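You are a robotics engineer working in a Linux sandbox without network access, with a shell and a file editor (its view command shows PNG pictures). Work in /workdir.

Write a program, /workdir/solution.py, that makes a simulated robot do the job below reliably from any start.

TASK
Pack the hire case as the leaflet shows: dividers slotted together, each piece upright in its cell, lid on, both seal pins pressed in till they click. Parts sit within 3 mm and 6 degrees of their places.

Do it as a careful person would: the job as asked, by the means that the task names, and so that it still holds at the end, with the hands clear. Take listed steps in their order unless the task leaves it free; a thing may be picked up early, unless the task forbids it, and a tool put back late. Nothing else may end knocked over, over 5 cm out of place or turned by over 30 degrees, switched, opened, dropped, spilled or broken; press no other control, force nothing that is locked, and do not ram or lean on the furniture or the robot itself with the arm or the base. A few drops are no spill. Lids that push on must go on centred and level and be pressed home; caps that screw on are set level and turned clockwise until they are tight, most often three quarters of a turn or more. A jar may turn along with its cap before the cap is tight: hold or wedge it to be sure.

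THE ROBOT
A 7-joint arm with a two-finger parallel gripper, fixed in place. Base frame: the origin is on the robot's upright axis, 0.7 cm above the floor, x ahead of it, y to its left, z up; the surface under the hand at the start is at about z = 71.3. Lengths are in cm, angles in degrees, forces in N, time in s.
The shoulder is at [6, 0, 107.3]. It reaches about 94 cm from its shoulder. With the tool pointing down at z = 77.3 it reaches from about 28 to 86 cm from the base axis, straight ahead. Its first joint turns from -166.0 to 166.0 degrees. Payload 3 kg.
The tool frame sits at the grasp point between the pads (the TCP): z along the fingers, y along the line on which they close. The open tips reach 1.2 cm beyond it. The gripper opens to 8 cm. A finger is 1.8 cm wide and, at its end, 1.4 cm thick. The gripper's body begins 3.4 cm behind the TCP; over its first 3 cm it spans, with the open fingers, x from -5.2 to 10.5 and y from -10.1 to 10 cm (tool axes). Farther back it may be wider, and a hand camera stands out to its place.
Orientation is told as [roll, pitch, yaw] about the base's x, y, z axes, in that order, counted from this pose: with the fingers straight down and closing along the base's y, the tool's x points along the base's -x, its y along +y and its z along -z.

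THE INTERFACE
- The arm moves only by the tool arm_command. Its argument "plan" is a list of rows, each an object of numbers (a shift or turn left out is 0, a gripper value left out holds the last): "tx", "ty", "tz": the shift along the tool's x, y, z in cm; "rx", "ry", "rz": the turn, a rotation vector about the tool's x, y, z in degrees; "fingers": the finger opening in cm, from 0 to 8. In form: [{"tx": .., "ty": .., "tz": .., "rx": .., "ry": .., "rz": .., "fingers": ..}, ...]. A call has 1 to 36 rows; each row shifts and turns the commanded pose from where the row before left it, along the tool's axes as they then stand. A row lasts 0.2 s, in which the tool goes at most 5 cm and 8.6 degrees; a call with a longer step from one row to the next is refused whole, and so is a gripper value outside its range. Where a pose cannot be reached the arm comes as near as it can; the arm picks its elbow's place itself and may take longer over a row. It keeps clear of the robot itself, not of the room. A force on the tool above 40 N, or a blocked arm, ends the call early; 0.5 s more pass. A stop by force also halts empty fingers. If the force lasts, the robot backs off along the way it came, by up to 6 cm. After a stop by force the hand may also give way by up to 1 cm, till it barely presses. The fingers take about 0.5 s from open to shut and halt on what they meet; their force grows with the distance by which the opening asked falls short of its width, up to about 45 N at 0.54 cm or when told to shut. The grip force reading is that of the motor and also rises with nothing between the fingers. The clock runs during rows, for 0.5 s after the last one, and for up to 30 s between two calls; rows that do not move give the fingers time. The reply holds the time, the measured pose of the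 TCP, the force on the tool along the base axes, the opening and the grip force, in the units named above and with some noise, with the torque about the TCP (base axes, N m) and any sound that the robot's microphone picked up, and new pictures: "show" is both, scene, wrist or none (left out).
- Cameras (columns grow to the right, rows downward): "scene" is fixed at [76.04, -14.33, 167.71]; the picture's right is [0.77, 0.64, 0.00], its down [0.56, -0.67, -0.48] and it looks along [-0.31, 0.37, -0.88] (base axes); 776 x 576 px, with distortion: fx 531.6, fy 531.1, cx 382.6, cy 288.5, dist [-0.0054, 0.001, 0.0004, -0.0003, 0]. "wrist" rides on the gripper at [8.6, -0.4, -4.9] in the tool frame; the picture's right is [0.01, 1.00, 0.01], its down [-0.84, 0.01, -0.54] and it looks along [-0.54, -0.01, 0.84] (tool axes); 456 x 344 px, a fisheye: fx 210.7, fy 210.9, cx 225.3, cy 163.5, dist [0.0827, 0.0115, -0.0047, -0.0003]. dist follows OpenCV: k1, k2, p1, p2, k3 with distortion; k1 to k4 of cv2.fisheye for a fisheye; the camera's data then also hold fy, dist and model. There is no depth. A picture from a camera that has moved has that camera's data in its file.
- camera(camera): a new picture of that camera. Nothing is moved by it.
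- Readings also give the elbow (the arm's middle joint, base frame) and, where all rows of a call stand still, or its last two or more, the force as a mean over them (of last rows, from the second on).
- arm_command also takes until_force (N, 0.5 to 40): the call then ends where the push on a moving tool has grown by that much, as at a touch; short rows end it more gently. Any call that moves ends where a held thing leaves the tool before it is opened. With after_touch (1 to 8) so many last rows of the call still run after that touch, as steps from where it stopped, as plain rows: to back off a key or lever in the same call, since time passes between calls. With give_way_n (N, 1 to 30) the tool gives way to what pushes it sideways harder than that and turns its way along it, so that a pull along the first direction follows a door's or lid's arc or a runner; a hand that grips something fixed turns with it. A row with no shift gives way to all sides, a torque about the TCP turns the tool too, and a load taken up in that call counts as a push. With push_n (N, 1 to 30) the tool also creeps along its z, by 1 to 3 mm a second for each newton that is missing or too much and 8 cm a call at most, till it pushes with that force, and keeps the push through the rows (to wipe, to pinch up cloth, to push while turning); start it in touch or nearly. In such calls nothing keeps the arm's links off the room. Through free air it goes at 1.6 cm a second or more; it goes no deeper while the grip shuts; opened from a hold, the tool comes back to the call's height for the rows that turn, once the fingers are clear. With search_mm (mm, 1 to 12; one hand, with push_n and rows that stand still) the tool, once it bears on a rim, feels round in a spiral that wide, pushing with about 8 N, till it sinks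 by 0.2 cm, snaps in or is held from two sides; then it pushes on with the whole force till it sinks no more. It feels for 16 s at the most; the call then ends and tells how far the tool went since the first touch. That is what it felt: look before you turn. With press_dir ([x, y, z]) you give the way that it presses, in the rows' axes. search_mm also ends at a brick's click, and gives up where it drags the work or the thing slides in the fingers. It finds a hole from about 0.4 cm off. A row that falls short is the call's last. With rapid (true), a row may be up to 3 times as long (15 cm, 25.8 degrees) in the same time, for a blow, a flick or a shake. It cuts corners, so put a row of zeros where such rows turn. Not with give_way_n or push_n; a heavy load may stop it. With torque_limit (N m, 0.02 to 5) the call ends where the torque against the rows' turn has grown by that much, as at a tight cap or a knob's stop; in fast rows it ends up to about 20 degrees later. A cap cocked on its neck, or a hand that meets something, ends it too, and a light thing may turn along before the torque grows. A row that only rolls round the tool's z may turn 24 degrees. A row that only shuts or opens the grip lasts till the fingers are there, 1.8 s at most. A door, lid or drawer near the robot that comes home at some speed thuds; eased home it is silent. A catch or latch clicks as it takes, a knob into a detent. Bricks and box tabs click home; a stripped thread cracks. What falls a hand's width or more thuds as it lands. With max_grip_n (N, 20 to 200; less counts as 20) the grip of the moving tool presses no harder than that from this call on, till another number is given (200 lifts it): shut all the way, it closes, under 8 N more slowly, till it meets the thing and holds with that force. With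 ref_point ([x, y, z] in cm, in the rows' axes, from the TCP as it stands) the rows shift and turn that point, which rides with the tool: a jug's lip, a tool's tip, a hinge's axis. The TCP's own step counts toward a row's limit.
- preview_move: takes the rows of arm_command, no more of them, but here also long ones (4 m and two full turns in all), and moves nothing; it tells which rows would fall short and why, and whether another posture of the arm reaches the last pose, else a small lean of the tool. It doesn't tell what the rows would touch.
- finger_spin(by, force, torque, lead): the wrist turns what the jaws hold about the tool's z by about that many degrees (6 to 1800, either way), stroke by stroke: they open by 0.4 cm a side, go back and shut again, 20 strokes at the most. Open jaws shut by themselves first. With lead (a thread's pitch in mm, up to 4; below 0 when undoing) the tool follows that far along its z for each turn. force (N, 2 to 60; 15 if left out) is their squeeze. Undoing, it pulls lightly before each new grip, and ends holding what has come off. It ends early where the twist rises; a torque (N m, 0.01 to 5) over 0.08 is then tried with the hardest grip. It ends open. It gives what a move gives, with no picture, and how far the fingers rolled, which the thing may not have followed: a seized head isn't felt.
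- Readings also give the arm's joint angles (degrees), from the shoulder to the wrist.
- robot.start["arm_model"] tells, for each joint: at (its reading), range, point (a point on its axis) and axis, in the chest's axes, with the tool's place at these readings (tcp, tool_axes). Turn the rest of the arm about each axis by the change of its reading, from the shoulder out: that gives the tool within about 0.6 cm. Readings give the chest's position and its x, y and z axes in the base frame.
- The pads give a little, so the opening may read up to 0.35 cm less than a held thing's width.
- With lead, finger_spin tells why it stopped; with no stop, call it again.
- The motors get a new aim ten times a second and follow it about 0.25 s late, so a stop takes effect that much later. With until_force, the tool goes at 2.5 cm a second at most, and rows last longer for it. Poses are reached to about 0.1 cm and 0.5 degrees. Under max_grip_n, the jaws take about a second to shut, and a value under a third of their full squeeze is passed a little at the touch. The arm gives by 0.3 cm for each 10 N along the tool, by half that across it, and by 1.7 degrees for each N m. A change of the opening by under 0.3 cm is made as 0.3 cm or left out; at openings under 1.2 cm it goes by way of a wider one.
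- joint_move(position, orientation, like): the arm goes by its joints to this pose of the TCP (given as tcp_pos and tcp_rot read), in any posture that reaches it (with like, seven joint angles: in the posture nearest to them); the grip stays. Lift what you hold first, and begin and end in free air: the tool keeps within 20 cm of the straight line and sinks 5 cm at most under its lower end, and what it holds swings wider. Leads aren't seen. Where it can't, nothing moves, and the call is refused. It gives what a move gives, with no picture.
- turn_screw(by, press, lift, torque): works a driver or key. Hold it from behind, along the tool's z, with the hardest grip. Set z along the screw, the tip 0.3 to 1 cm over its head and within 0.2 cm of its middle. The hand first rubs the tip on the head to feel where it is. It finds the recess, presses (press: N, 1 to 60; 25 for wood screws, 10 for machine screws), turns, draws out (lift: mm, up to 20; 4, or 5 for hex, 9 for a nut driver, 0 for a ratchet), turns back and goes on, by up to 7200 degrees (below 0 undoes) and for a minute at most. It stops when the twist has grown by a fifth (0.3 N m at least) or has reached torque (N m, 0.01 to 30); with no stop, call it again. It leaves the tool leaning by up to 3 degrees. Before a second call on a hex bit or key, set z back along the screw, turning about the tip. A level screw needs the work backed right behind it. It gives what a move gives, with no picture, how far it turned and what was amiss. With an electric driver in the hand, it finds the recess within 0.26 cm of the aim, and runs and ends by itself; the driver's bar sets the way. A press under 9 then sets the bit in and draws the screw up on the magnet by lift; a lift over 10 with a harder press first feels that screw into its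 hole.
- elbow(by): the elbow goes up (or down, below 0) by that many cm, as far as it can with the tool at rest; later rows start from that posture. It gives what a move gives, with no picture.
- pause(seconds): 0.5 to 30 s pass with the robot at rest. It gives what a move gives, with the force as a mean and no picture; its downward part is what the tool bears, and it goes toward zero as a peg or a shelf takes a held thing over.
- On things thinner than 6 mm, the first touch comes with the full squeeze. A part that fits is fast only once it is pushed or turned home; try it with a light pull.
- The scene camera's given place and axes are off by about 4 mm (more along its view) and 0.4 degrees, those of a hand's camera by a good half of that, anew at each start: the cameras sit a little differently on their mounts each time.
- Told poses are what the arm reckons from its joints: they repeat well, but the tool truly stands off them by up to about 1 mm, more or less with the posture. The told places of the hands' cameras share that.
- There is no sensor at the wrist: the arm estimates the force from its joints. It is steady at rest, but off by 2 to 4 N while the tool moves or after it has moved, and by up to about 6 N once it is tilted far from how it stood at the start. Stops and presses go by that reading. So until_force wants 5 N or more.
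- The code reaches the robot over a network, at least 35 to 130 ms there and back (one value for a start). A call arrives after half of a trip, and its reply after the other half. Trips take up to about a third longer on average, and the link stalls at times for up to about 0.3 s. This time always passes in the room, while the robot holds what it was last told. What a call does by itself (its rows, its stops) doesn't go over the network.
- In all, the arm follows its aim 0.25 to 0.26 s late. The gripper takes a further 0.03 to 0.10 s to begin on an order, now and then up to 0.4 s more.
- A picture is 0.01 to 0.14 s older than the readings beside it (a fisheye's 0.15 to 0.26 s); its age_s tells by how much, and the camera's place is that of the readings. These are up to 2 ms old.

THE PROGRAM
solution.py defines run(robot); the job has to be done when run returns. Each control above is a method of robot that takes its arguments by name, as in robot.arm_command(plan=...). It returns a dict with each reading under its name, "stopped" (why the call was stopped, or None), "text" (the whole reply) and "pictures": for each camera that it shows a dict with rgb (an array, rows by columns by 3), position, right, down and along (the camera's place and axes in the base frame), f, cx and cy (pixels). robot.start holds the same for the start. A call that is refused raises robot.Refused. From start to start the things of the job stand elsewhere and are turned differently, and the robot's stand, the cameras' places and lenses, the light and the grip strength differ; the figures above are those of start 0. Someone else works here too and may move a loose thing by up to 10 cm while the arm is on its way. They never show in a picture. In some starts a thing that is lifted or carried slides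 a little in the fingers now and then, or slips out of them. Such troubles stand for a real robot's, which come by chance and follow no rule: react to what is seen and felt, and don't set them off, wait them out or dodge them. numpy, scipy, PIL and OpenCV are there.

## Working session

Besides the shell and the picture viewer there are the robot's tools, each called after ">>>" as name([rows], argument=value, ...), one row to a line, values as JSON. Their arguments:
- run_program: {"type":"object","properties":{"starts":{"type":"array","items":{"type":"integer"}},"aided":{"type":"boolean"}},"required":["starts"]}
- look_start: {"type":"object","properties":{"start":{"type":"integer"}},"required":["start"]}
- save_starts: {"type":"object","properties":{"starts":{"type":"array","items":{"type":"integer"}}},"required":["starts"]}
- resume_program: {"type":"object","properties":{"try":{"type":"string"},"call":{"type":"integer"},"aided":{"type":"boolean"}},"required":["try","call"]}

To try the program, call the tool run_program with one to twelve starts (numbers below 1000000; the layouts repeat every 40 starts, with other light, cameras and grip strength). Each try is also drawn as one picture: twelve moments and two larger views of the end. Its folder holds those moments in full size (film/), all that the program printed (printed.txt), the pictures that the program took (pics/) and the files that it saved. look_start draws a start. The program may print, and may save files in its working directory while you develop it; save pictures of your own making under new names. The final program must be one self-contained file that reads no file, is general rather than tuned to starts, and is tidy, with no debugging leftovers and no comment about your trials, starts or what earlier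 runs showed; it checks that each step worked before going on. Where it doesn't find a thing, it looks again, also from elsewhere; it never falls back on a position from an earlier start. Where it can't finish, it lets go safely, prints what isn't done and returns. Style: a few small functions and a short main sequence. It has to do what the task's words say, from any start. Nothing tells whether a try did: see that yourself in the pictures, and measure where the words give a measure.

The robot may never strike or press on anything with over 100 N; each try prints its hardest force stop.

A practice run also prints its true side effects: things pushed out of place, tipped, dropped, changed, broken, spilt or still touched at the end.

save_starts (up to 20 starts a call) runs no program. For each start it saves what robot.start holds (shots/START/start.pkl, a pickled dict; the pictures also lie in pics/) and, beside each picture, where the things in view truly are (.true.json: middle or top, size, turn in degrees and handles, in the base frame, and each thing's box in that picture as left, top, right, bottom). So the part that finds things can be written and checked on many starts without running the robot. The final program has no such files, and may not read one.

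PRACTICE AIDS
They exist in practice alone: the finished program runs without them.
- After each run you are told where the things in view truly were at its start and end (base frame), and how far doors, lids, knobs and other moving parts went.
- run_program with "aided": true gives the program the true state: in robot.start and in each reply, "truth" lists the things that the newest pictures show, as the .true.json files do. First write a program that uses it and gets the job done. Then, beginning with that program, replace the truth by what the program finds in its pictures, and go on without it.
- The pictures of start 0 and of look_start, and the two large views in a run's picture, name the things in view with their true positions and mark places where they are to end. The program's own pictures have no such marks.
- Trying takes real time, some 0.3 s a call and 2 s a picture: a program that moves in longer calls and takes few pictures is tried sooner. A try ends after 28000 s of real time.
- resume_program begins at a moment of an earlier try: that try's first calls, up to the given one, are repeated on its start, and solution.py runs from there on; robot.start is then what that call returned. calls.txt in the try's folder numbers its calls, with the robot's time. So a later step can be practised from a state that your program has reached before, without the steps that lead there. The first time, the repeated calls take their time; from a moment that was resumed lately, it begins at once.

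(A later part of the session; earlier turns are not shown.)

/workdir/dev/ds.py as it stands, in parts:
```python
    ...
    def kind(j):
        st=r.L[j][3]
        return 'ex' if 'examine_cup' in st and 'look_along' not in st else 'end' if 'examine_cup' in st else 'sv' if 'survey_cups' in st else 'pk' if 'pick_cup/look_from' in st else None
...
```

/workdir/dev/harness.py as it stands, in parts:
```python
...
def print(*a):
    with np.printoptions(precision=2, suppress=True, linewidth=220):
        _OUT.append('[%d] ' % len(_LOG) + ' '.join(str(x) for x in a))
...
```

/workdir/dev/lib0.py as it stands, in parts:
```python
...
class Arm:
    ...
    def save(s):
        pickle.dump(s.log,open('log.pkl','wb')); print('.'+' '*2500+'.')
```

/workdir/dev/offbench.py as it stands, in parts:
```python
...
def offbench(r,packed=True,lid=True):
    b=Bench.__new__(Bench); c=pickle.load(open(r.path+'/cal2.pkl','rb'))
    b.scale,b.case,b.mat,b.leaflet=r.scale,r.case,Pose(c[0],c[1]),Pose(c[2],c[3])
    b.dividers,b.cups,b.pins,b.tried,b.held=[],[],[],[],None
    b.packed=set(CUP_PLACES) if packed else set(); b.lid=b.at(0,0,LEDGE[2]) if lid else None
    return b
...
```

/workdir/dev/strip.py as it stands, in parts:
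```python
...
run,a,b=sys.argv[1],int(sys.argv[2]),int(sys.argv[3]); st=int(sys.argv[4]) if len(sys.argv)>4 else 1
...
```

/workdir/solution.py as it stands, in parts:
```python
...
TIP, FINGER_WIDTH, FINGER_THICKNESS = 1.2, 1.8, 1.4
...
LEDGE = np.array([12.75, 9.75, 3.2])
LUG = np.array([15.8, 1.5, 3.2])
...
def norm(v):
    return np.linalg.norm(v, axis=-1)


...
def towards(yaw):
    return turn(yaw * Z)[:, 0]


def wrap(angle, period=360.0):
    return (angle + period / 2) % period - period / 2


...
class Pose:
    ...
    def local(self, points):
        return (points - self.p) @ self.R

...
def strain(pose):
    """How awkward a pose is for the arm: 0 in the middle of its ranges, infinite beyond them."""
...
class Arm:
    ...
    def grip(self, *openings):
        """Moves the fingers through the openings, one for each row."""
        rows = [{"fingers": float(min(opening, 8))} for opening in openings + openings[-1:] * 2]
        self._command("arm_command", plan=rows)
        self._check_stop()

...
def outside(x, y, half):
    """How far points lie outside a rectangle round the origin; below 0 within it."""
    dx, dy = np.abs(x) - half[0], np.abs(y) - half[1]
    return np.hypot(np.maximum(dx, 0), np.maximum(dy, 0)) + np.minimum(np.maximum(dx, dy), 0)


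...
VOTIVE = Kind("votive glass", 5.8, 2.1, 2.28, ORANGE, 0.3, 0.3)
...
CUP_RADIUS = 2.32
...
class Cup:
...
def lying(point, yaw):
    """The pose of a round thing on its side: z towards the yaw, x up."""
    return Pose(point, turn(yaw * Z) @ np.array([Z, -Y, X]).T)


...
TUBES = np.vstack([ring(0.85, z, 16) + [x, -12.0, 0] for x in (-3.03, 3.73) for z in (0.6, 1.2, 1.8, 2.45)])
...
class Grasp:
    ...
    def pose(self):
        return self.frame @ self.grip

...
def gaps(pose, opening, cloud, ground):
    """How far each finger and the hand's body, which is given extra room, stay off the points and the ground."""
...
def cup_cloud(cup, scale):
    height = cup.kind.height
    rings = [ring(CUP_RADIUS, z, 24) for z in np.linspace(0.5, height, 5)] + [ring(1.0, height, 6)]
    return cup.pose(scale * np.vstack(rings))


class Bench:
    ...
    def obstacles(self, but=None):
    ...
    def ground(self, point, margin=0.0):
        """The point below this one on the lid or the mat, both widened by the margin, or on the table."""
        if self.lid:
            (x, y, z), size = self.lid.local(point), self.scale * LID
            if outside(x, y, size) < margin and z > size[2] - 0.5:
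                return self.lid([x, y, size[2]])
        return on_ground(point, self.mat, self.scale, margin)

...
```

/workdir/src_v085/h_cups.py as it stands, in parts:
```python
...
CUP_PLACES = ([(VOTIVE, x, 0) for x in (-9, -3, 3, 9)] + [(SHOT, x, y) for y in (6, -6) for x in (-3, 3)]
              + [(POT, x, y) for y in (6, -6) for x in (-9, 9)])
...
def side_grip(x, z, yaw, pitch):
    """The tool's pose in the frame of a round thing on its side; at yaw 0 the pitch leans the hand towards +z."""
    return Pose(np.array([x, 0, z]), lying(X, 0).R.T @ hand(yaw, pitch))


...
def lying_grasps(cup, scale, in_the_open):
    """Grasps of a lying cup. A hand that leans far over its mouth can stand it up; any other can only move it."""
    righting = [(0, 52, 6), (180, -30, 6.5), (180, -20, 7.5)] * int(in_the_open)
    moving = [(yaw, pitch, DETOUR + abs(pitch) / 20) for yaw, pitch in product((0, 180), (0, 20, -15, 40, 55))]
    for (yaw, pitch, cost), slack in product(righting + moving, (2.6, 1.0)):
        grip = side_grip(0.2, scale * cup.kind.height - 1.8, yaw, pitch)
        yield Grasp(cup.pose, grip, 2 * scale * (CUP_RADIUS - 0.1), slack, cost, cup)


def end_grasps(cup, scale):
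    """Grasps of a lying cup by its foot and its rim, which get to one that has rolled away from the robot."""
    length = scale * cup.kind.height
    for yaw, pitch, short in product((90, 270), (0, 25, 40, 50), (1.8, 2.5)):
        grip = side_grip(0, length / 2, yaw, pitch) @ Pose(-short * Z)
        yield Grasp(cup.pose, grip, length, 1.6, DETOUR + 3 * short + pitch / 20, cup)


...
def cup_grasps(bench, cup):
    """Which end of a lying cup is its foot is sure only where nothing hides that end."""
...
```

View /workdir/runs/085_start312/film.png

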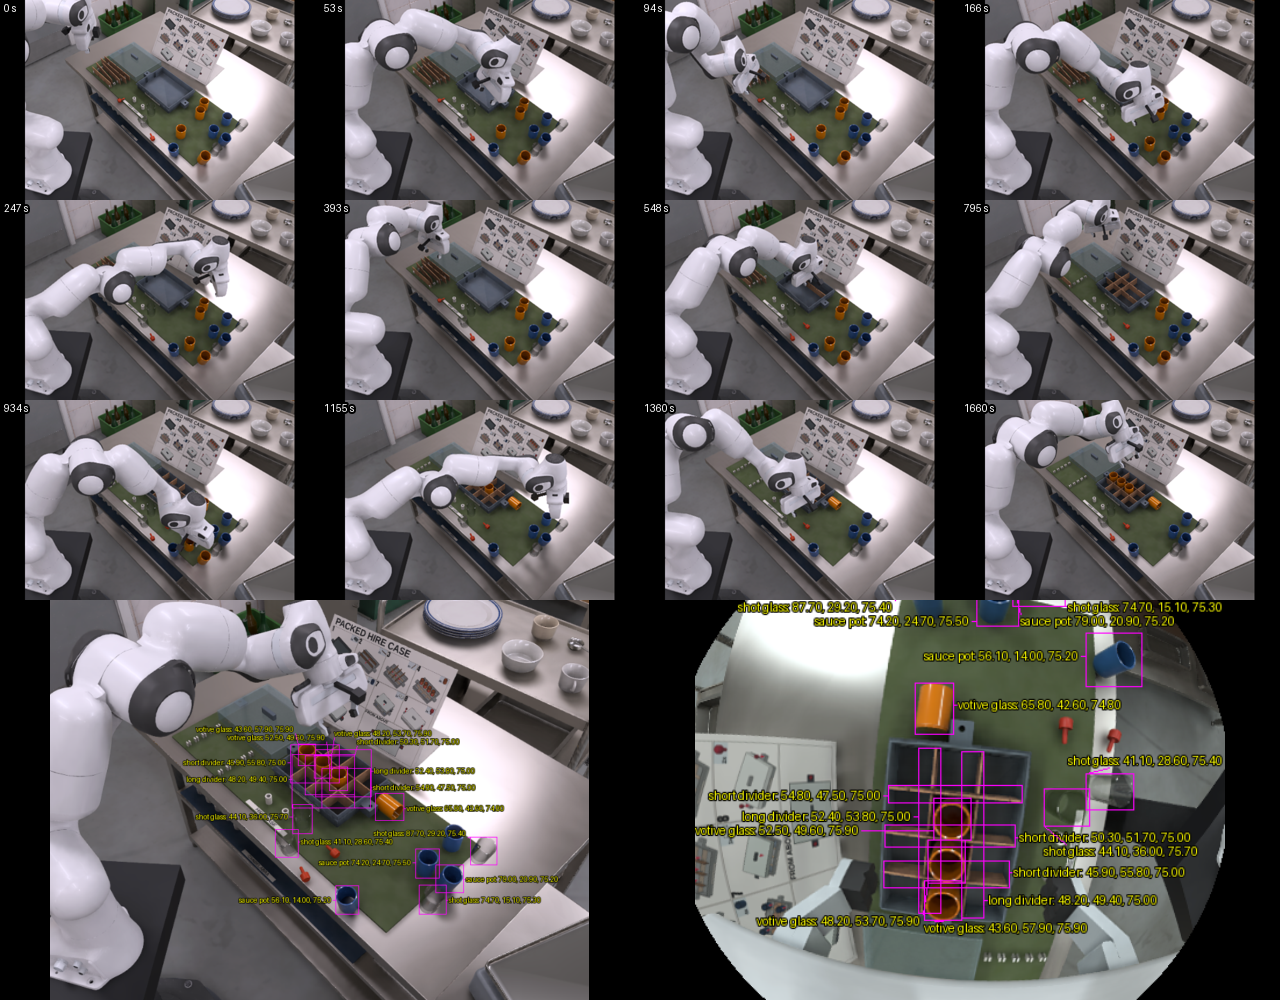

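View /tmp/b.png

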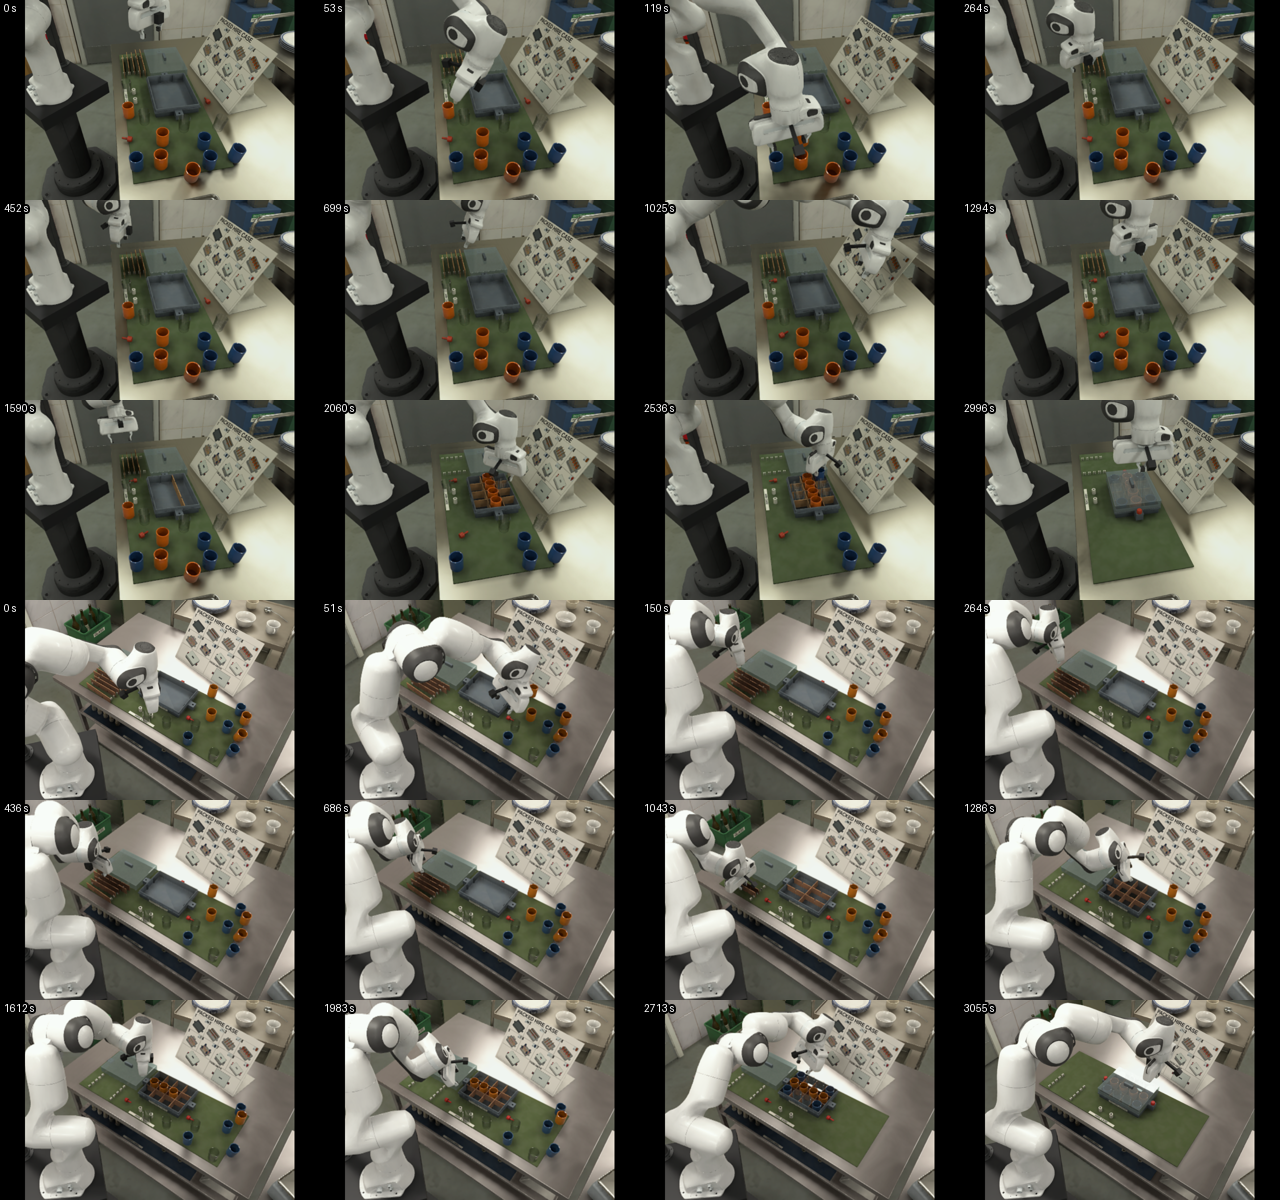

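```bash
cd /workdir && sed -n 1,135p src/g_dividers.py; sed -n '/^class View/,/^def sample/p' src/a_*.py | head -70; cat start0/pics/000_wrist.json | tr -d '\n ' ; python3 dev/strip.py 085_start299 30 75 1
```

```text
# ---------------------------------------------------------------- step 2: the dividers

DIVIDER_PLACES = [(LONG, 0, 3, 0), (LONG, 0, -3, 0), (SHORT, 0, 0, 90), (SHORT, -6, 0, 90), (SHORT, 6, 0, 90)]
PINCH_FROM_END, SCOOP_FROM_END = 2.25, 0.9
PARKING = np.array([0, -5.5, LID[2]])       # where a divider is stood on the lid


def across(pose, divider):
    return abs(pose.local(divider.pose.p)[1])


def survey_lid(bench):
    """Finds the lid. Returns views of it and the dividers that stand on it."""
    scale = bench.scale
    locate_lid(bench)
    views = [bench.look_along(bench.lid @ Pose(y * Y), 26, period=180) for y in (7, -7)]
    for view in views:
        view.blot(view.clear, bench.lid(scale * handle_solid()))
    top = bench.lid @ Pose(scale * LID[2] * Z)
    return views, list(find_dividers(views, top, (-15, 15), (-10, 10), scale, (0,)))


def survey_store(bench):
    """Finds the lid and the loose dividers. One that is hidden by a fallen one is kept while its board shows."""
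    scale, store = bench.scale, bench.store
    lid_views, fresh = survey_lid(bench)
    views = [bench.look_along(store.nudged([0, y, 0, 0, 0, 90]), 23) for y in (3, -5, -12)]
    kept = [d for d in bench.dividers if not d.fallen and shows_board(views, d, scale)]
    fresh += find_dividers(views, store, (-26, 20), (-17, 17), scale, (0, CLIP_HEIGHT))
    bench.dividers = fresh + [old for old in kept if all(across(old.pose, new) > 1.3 for new in fresh)]
    for _ in range(3):
        spot = spot_fallen(lid_views + views, store, bench.dividers, scale)
        if not spot:
            break
        close = [bench.look_along(spot.nudged([x, 0, 0, 0, 0, yaw]), distance, slant)
                 for x, yaw, distance, slant in ((0, 90, 19, 4), (-6, 0, 21, 35), (6, 180, 21, 35))]
        others = [d for d in bench.dividers
                  if d.fallen or across(spot, d) > 2.5 or any(across(d.pose, old) < 0.4 for old in kept)]
        fallen = fit_fallen(lid_views + views + close, spot, others, scale)
        print("  fallen", fallen.length, bench.case.local(fallen.pose.p), round(lean(fallen.pose)), shows_board(close, fallen, scale))  #D
        if not shows_board(close, replace(fallen, length=0.8 * fallen.length), scale):
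            break
        bench.dividers = others + [fallen]
    if not any(divider.fallen for divider in bench.dividers):
        bench.dividers = fresh
    print("store", bench.case.local(bench.lid.p), [(d.length, *bench.case.local(d.pose.p).round(1).tolist()) for d in bench.dividers], len(fresh))  #D


def shove_cost(bench, frame, x, limit):
    """What it takes to push a divider so far that it can be grasped at x; best away from the case."""
    beyond = abs(x) - limit
    return (beyond > 0.01) * (DETOUR + beyond / 2 + 2 * (x * frame.R[:, 0] @ bench.mat.R[:, 0] > 0))


def pinches(bench, divider):
    """Grasps of the top edge: best near the middle, worst where the fingers can't follow it into the case."""
    scale, end = bench.scale, bench.scale * divider.length / 2
    for x in np.r_[0, np.arange(end - PINCH_FROM_END + 4.2, 0.5, -0.3)]:
        inside = min(x, end - PINCH_FROM_END)
        at_slot = abs(wrap(inside - end, scale * CELL) - scale * WALL) < 1.5
        hindered = at_slot and divider.length == SHORT
        height = scale * DIVIDER_HEIGHT + TIP - (1.2 if hindered else PAD_DEPTH)
        for side, yaw, slack in product((1, -1), (0, 180), (1.3, 0.7, 0.45)):
            cost = inside / 8 + 2 * hindered + at_slot + 0.3 / slack
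            cost += 2 * shove_cost(bench, divider.pose, side * x, inside)
            yield Grasp(divider.pose, Pose(np.array([side * x, 0, height]), hand(yaw)), WALL, slack, cost, divider)


def scoops(bench, divider):
    """Grasps from above that take in both long edges of a fallen divider, in a level frame on its lower one."""
    height, limit = bench.scale * DIVIDER_HEIGHT, bench.scale * divider.length / 2 - SCOOP_FROM_END
    up = bench.lid.R[:, 2] if lid_gap(bench, divider) < -3 else Z
    pose = divider.pose.nudged([0, 0, height, 180, 0, 0]) if up @ divider.pose.R[:, 2] < 0 else divider.pose
    pose = pose.nudged([0, 0, 0, 0, 0, 180 * (up @ pose.R[:, 1] > 0)])
    rise, span = height * up @ pose.R[:, 2], -height * up @ pose.R[:, 1]
    frame = pose.nudged([0, 0, 0, heading([rise, span]), 0, 0])
    others = frame.local(bench.obstacles(but=divider))
    taken_in = others[(np.abs(others[:, 1] - span / 2) < span / 2 + 0.7) & (others[:, 2] > 0.4), 0]
    for x, side, yaw, slack in product(np.arange(limit + 12, 0, -0.3), (1, -1), (0, 180), (1.4, 0.7)):
        low, high = (frame.local(bench.ground(frame([side * x, y, 0]), 1.1))[2] for y in (-1.3, span + 1.3))
        grip = Pose(np.array([side * x, span / 2, max(low, 0) + TIP + 0.3]), hand(yaw))
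        cost = 8 + min(x, limit) / 5 + 0.5 / slack + shove_cost(bench, frame, side * x, limit)
        if np.all(np.abs(taken_in - side * x) > FINGER_WIDTH / 2 + 0.3) and high - max(low, 0) < 0.2:
            yield Grasp(frame, grip, span + WALL * rise / height, slack, cost, divider)


def shove_divider(bench, grasp, distance):
    """Pushes a divider along its length towards a grasp, so that its end stands out from its neighbours."""
    arm, divider, scale = bench.arm, grasp.thing, bench.scale
    pose = divider.pose.nudged([0, 0, 0, 0, 0, 180 * (divider.pose.local(grasp.pose.p)[0] < 0)])
    x, way, pushes = distance - scale * divider.length / 2 - FINGER_THICKNESS, towards(pose.yaw), []
    for share, y, yaw in product(np.arange(0.2, 1, 0.15), (0, 0.5, -0.5), (90, 270)):
        spot = pose([x, 0, share * DIVIDER_HEIGHT])
        grip = Pose(y * Y + max(0.6, bench.ground(spot)[2] - spot[2] + TIP + 0.3) * Z, hand(yaw))
        pushes.append(Grasp(Pose(spot, turn(pose.yaw * Z)), grip, 0, 0, abs(share - 0.5 - pose.R[2, 2] / 4) + abs(y)))
    cloud, stroke = bench.obstacles(but=divider), (distance + 1.4) * way
    pushes = [push for push in pushes if all(gaps(push.pose.shifted(-share * stroke), 0, cloud, 0).min() > -0.2
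                                             for share in (1, 0.75, 0.5, 0.25))]
    push = bench.choose(pushes, 0.3, -0.2, but=divider)
    start = push.pose.shifted(-stroke)
    bench.go(bench.above(start, 10), fingers=0)
    if bench.lower(start):
        bench.dividers.remove(divider)
        bench.skim(push.grip.p[2] - 0.6)
        arm.feel(arm.aim.shifted(stroke), 8, 0.3)
        print("  shoved", round(distance, 1), pose.local(arm.pose.p) - x * X, arm.reply["ft_force"])  #D
        arm.shift(-0.8 * way, 0.3)
    arm.shift(5 * Z)


def lid_gap(bench, divider):
    """How far a divider is from the lid's sides; well below zero where it is on the lid."""
    points = bench.lid.local(divider.pose(face_points(divider.length, bench.scale)))
    return outside(*points.T[:2], bench.scale * LID).min()


def lid_moves(bench, dividers):
    """Grasps of the lid, where it leaves no room for a finger beside one of the dividers and can still go back."""
    if any(-1 < lid_gap(bench, divider) < 2.2 for divider in dividers) and bench.mat.local(bench.lid.p)[1] < 11:
        yield from (replace(grasp, cost=grasp.cost + 1.5 * DETOUR) for grasp in lid_grasps(bench.lid, bench.scale))


def slide_lid(bench, grasp):
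    """Slides the lid a finger's width away from the dividers."""
    bench.go(bench.above(grasp.pose, 11), fingers=grasp.opening)
    bench.take(grasp)
    bench.arm.feel(within_reach(bench.arm.aim.shifted(FINGER_WIDTH * bench.mat.R[:, 1] + 0.15 * Z)), 8, 0.3)
    bench.release(grasp.slack)


def rest_on_lid(bench, place, beside=0.0):
    """Gives the divider in the hand a place on the lid, either way round; best where it can be reached beside that."""
    frames = [bench.lid.nudged([0, 0, 0, 0, 0, yaw]) @ place for yaw in (0, 180)]
class View:
    """A picture with its camera. Colours are logarithms, so that light only adds to them."""

    def __init__(self, picture, mount=None, tool=None, opening=None):
        self.data, self.tool = picture, tool
        self.mount = np.zeros(6) if mount is None else mount
        axes = np.array([picture["right"], picture["down"], picture["along"]]).T
        self.told = Pose(np.array(picture["position"]), Rotation.from_matrix(axes).as_matrix())
        self.colour = cv2.GaussianBlur(np.log(picture["rgb"].astype(np.float32) + 12), (0, 0), 0.6)
        self.clear = self._clear_pixels(opening)
        self.usual = np.median(self.colour[self.clear > 0], 0)

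    @property
    def camera(self):
        return self.told.nudged(self.mount)

    @cached_property
    def grain(self):
        """The direction of the edge at each pixel, however faint it is, as a vector at twice its normal's angle."""
        dx, dy = (cv2.Scharr(self.colour @ LIGHT, -1, *order) for order in ((1, 0), (0, 1)))
        tensor = cv2.GaussianBlur(np.dstack([dx * dx - dy * dy, 2 * dx * dy, dx * dx + dy * dy]), (0, 0), 0.7)
        return tensor[..., :2] / (tensor[..., 2:] + 2 * np.median(tensor[self.clear > 0, 2]) + 1e-9)

    def project(self, points):
        x, y, z = np.moveaxis(self.camera.local(points), -1, 0)
        data, k = self.data, self.data["dist"]
        r = np.hypot(x, y) + 1e-9
        if data["model"] == "fisheye":
            t = np.minimum(np.arctan2(r, z), 1.5)
            gain = t * np.polyval([k[3], k[2], k[1], k[0], 1], t * t) / r
        else:
            t = np.minimum(r / np.maximum(z, 1e-3), 1.5)
            gain = t * np.polyval([k[4], k[1], k[0], 1], t * t) / r
        return np.stack([data["f"] * gain * x + data["cx"], data["fy"] * gain * y + data["cy"]], -1)

    def shows(self, pixels):
        return sample(self.clear, pixels) > 0.99

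    def blot(self, mask, points):
        """Zeroes the mask where the convex hull of the points appears."""
        hull = cv2.convexHull(np.round(self.project(points)).astype(np.int32))
        cv2.fillConvexPoly(mask, hull, 0)

    def _clear_pixels(self, opening):
        """1 where the picture shows the room: not its border, its black corners or the hand."""
        dark = cv2.blur(self.data["rgb"].max(2), (5, 5)) < 12
        patches = ndimage.label(dark)[0]
        corners = patches[[0, 0, -1, -1], [0, -1, 0, -1]]
        mask = np.float32(~(dark & np.isin(patches, corners)))
        if self.tool is not None:
            for solid in hand_solids(opening):
                self.blot(mask, self.tool(solid))
        return cv2.erode(mask, np.ones((9, 9)), borderValue=0)


def box_corners(xs, ys, zs):
    return np.array(list(product(xs, ys, zs)), float)


def hand_solids(opening):
    """Convex pieces of the fingers and of the palm, in the tool's frame."""
    solids = [box_corners((-2.4, 2.4), (y, y + 2), (-3.4, -7)) for y in range(-10, 10, 2)]
    for side in (-1, 1):
        inner = opening / 2 - 0.1
        tip = box_corners((-1, 1), side * (inner + np.array([0, 1.7])), (TIP, -0.9))
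        root = box_corners((-1.2, 1.2), side * (inner + np.array([0, 2.9])), (-2.4, -3.8))
        solids += [tip, np.vstack([tip[1::2], root])]
    return solids


{"position":[5.62,35.07,104.27],"right":[-0.0072,0.9999,-0.0114],"down":[0.8381,0.0122,0.5454],"along":[0.5455,-0.0056,-0.8381],"f":210.7,"cx":225.3,"cy":163.5,"fy":210.9,"dist":[0.0827,0.0115,-0.0047,-0.0003],"model":"fisheye","age_s":0.19}
```

View /tmp/a.png

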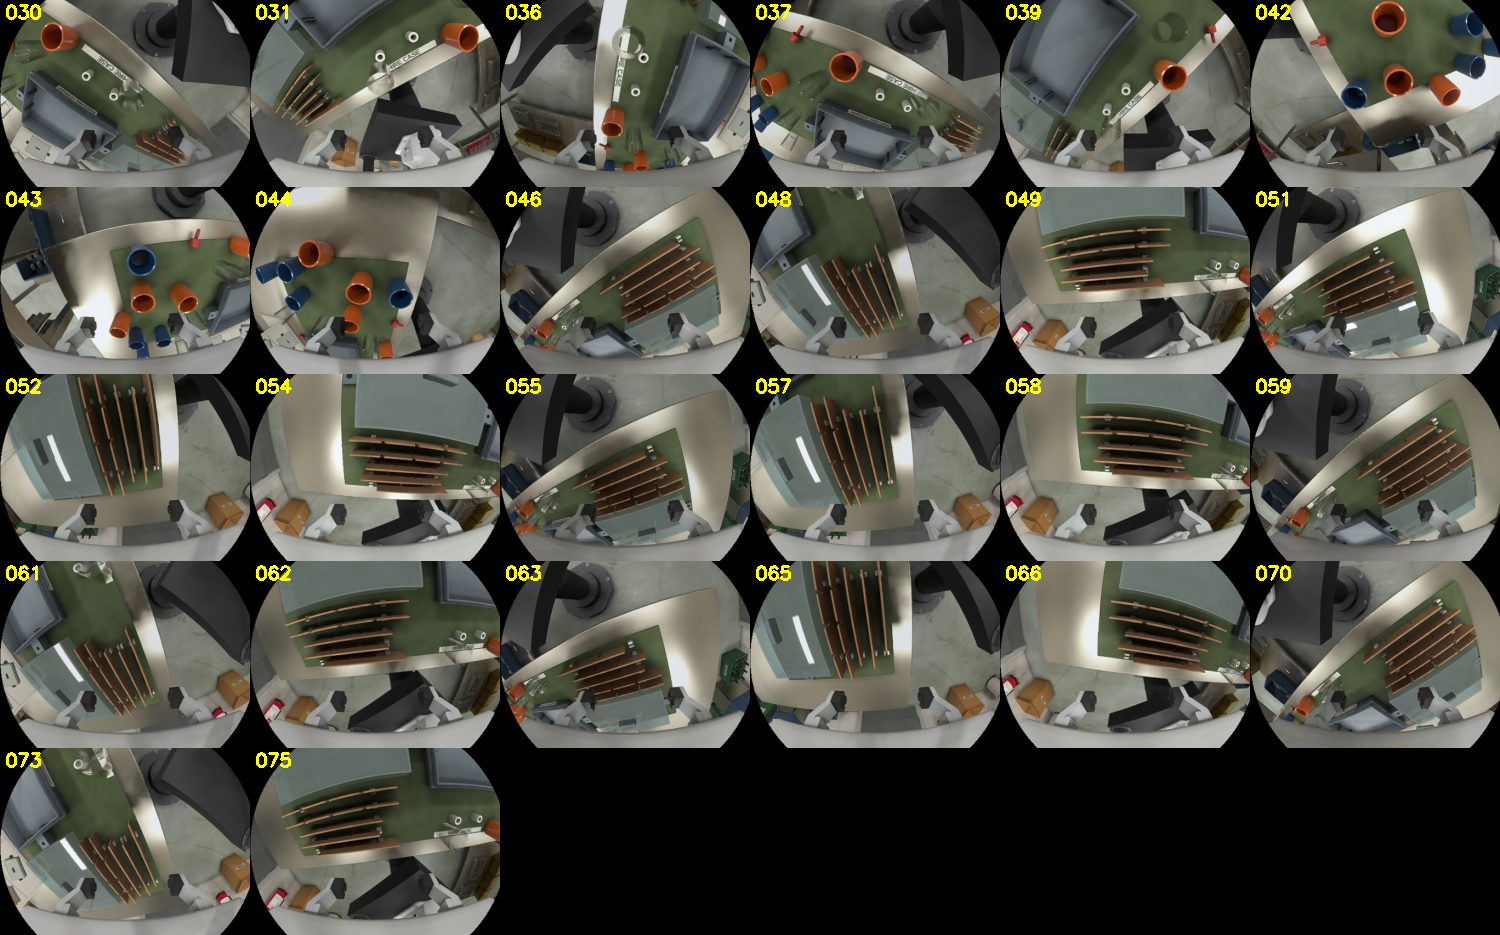

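```bash
cd /workdir && python3 - <<'E'
p='src/h_cups.py'; s=open(p).read()
old=s[s.index("    for (yaw, pitch, cost), slack in product(righting + moving"):s.index("def end_grasps")]
new='''    holds = [(scale * cup.kind.height - 1.8, CUP_RADIUS - 0.1, *way) for way in righting + moving]
    holds += [(1.4, cup.kind.belly, yaw, pitch, cost + 3) for yaw, pitch, cost in moving]
    for (along, radius, yaw, pitch, cost), slack in product(holds, (2.6, 1.0)):
        yield Grasp(cup.pose, side_grip(0.2, along, yaw, pitch), 2 * scale * radius, slack, cost, cup)


'''
open(p,'w').write(s.replace(old,new))
E
dev/mk.sh; cp dev/final_085.py solution.py
ls -d runs/*start{32,72,112,152,192} 2>/dev/null | tr '\n' ' '
cat > /tmp/q24.py <<'E'
exec(open('/workdir/dev/offbench.py').read())
r=Run('070_start192'); b=offbench(r,False,False); s=b.scale
def free(cup):
    b.cups=[cup]; cloud=b.obstacles(); res=set()
    for g in cup_grasps(b,cup):
        new=abs(g.grip.p[2]-1.4)<1e-6
        if new in res or strain(g.pose)==np.inf: continue
        tips=g.pose([[0,k*(g.opening+FINGER_THICKNESS)/2,TIP] for k in (1,-1)])
        f=gaps(g.pose,g.opening,cloud,max(b.ground(t,1.3)[2] for t in tips))
        if f[:2].min()>.05 and f[2]>.05:
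            res.add(new)
            if not new: break
    return res
b.packed=set(CUP_PLACES[:3]); c=np.array([65.8,42.6,b.case.p[2]+2.3]); print(b.case.local(c))
for yaw in (0,180):
    y=b.case.yaw+yaw; print(yaw,free(Cup(VOTIVE,lying(c-2.9*towards(y),y))))
rng=np.random.default_rng(0); n=[0,0,0]; t=time.time()
while n[0]<150 and time.time()-t<100:
    b.packed=set(CUP_PLACES[:rng.integers(0,12)]); b.cups=[]
    c=b.ground(b.case([rng.uniform(-5,22),rng.uniform(-14,14),0]))+2.3*Z; y=rng.uniform(0,360); cup=Cup(VOTIVE,lying(c-2.9*towards(y),y))
    q=b.case.local(cup_cloud(cup,s)); d=min(outside(q[:,0],q[:,1],s*z).min() for z in (LEDGE,LUG))
    if not -0.1<d<1.0 or norm(b.mat(s*TUBES)-c).min()<3.5: continue
    f=free(cup); n[0]+=1; n[1]+=False not in f; n[2]+=not f
    if not f: print('none',b.case.local(c).round(1),round(wrap(y-b.case.yaw)),len(b.packed))
print(n)
E
python3 /tmp/q24.py; python3 dev/strip.py 085_start312 385 450 1; grep -n "^3[89][0-9] \|^40[0-9] " runs/085_start312/calls.txt | cut -d: -f2 | tr '\n' ';'
```

```text
runs/036_start72 runs/042_start112 runs/062_start152 runs/070_start192 [17.516  4.068  2.3  ]
0 {np.False_}
180 {np.True_}
none [ 5.4 13.9  1.7] 37 1
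none [11.9 12.9  1.7] 177 6
none [13.  12.8  1.7] 17 3
none [-2.6 13.5  1.7] -111 6
none [ 6.5 13.4  1.7] 34 8
none [ 8.1 14.   1.7] -37 9
none [ 5.8 13.2  1.7] 69 0
none [ 6.8 13.5  1.7] -162 10
none [ 1.5 13.3  1.7] 73 7
none [-3.6 13.9  1.7] -164 6
none [ 0.4 13.2  1.7] 150 11
none [ 0.2 13.5  1.7] 30 11
none [ 3.  13.5  1.7] 61 0
none [-4.8 13.5  1.7] 97 0
none [-2.7 13.1  1.7] 108 10
none [-2.9 13.4  1.7] 83 5
none [-1.4 13.8  1.7] -119 0
none [ 3.7 13.4  1.7] 65 0
none [-0.6 13.9  1.7] -33 4
none [ 2.8 13.5  1.7] 131 4
none [ 7.  14.   1.7] -76 9
none [-3.2 13.1  1.7] 99 5
none [11.8 13.4  1.7] -156 5
none [-1.  13.5  1.7] -76 0
none [ 0.4 13.2  1.7] 153 4
none [ 4.8 13.1  1.7] 24 6
none [ 0.4 13.5  1.7] 149 4
none [15.9 -3.9  2.3] 15 8
none [-0.2 13.6  1.7] -25 7
none [15.1 13.9  1.7] -147 3
none [-4.3 13.4  1.7] 156 11
none [ 1.5 13.7  1.7] -26 11
[150, 37, 32]
380 1231.4 s arm_command;381 1235.5 s arm_command;382 1242.3 s arm_command;383 1245.5 s arm_command;384 1248.6 s arm_command;385 1254.0 s arm_command;386 1260.7 s arm_command;387 1263.4 s arm_command;388 1269.0 s arm_command;389 1274.9 s arm_command;390 1280.6 s arm_command;391 1282.0 s arm_command;392 1284.8 s arm_command;393 1289.0 s arm_command;394 1291.7 s arm_command;395 1294.3 s arm_command;396 1297.0 s arm_command;397 1299.4 s arm_command;398 1301.9 s arm_command;399 1304.5 s arm_command;400 1312.4 s arm_command;401 1316.9 s arm_command;402 1321.3 s arm_command;403 1325.4 s arm_command;404 1332.3 s arm_command;405 1336.2 s arm_command;406 1340.0 s arm_command;407 1345.5 s arm_command;408 1352.2 s arm_command;409 1354.8 s arm_command;
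```

View /tmp/a.png

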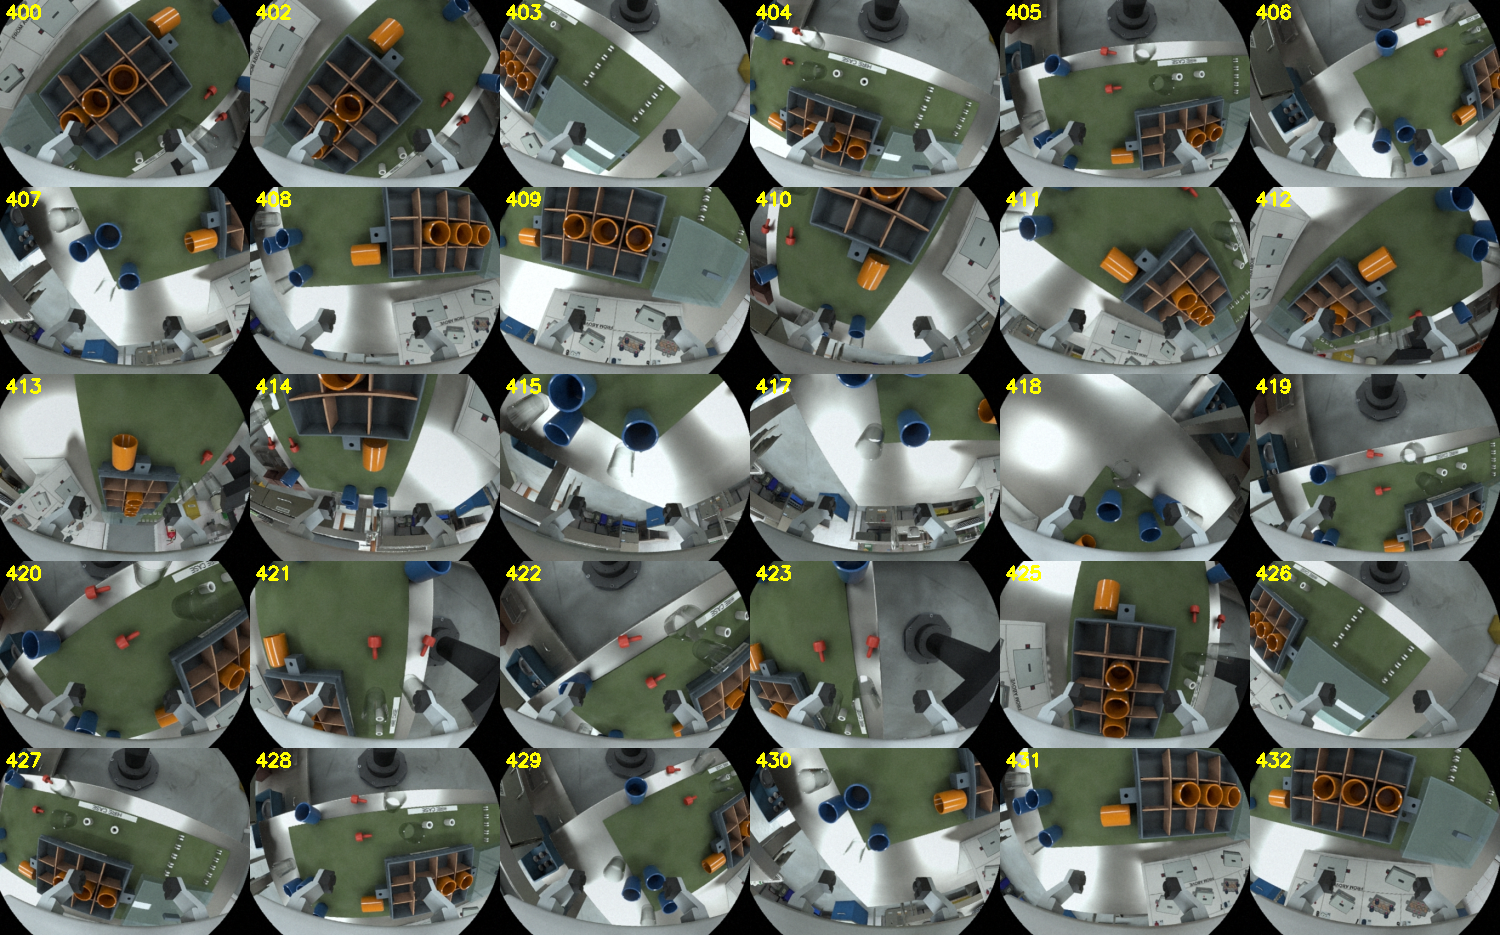

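```bash
cd /workdir && cmp solution.py dev/final_085.py && echo same; ls; ls runs 2>/dev/null | tail -20
```

```text
same
__pycache__
dev
pics
runs
shots
sol.py
solution.py
src
src_v016
src_v041
src_v045
src_v050
src_v052
src_v062
src_v065
src_v067
src_v070
src_v072
src_v075
src_v082
src_v085
start0
082_start256
082_start258
082_start264
082_start274
082_start276
082_start286
083_start251
084_start251
085_start295
085_start297
085_start299
085_start300
085_start302
085_start305
085_start306
085_start308
085_start309
085_start310
085_start312
085_start324
```

```bash
cd /workdir; ls runs/085_start295 runs/085_start295/film; python3 - <<'E'
from PIL import Image, ImageDraw
import glob
fs=sorted(glob.glob('runs/085_start*/'))
W=Image.new('RGB',(4*400,3*400))
for i,d in enumerate(fs):
    f=sorted(glob.glob(d+'film/11_*'))[0]
    im=Image.open(f).convert('RGB')
    if i==0: print(f, im.size)
    c=im.crop((220,70,420,270)).resize((400,400),Image.LANCZOS)
    ImageDraw.Draw(c).text((5,5),d,fill=(255,0,0))
    W.paste(c,((i%4)*400,(i//4)*400))
W.save('/tmp/end85.png')
E
```

```text
runs/085_start295:
calls.txt
film
film.png
pics
printed.txt
solution.py

runs/085_start295/film:
00_0s.png
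01_40s.png
02_96s.png
03_139s.png
04_223s.png
05_318s.png
06_492s.png
07_679s.png
08_839s.png
09_979s.png
10_1208s.png
11_1376s.png
runs/085_start295/film/11_1376s.png (640, 400)
```

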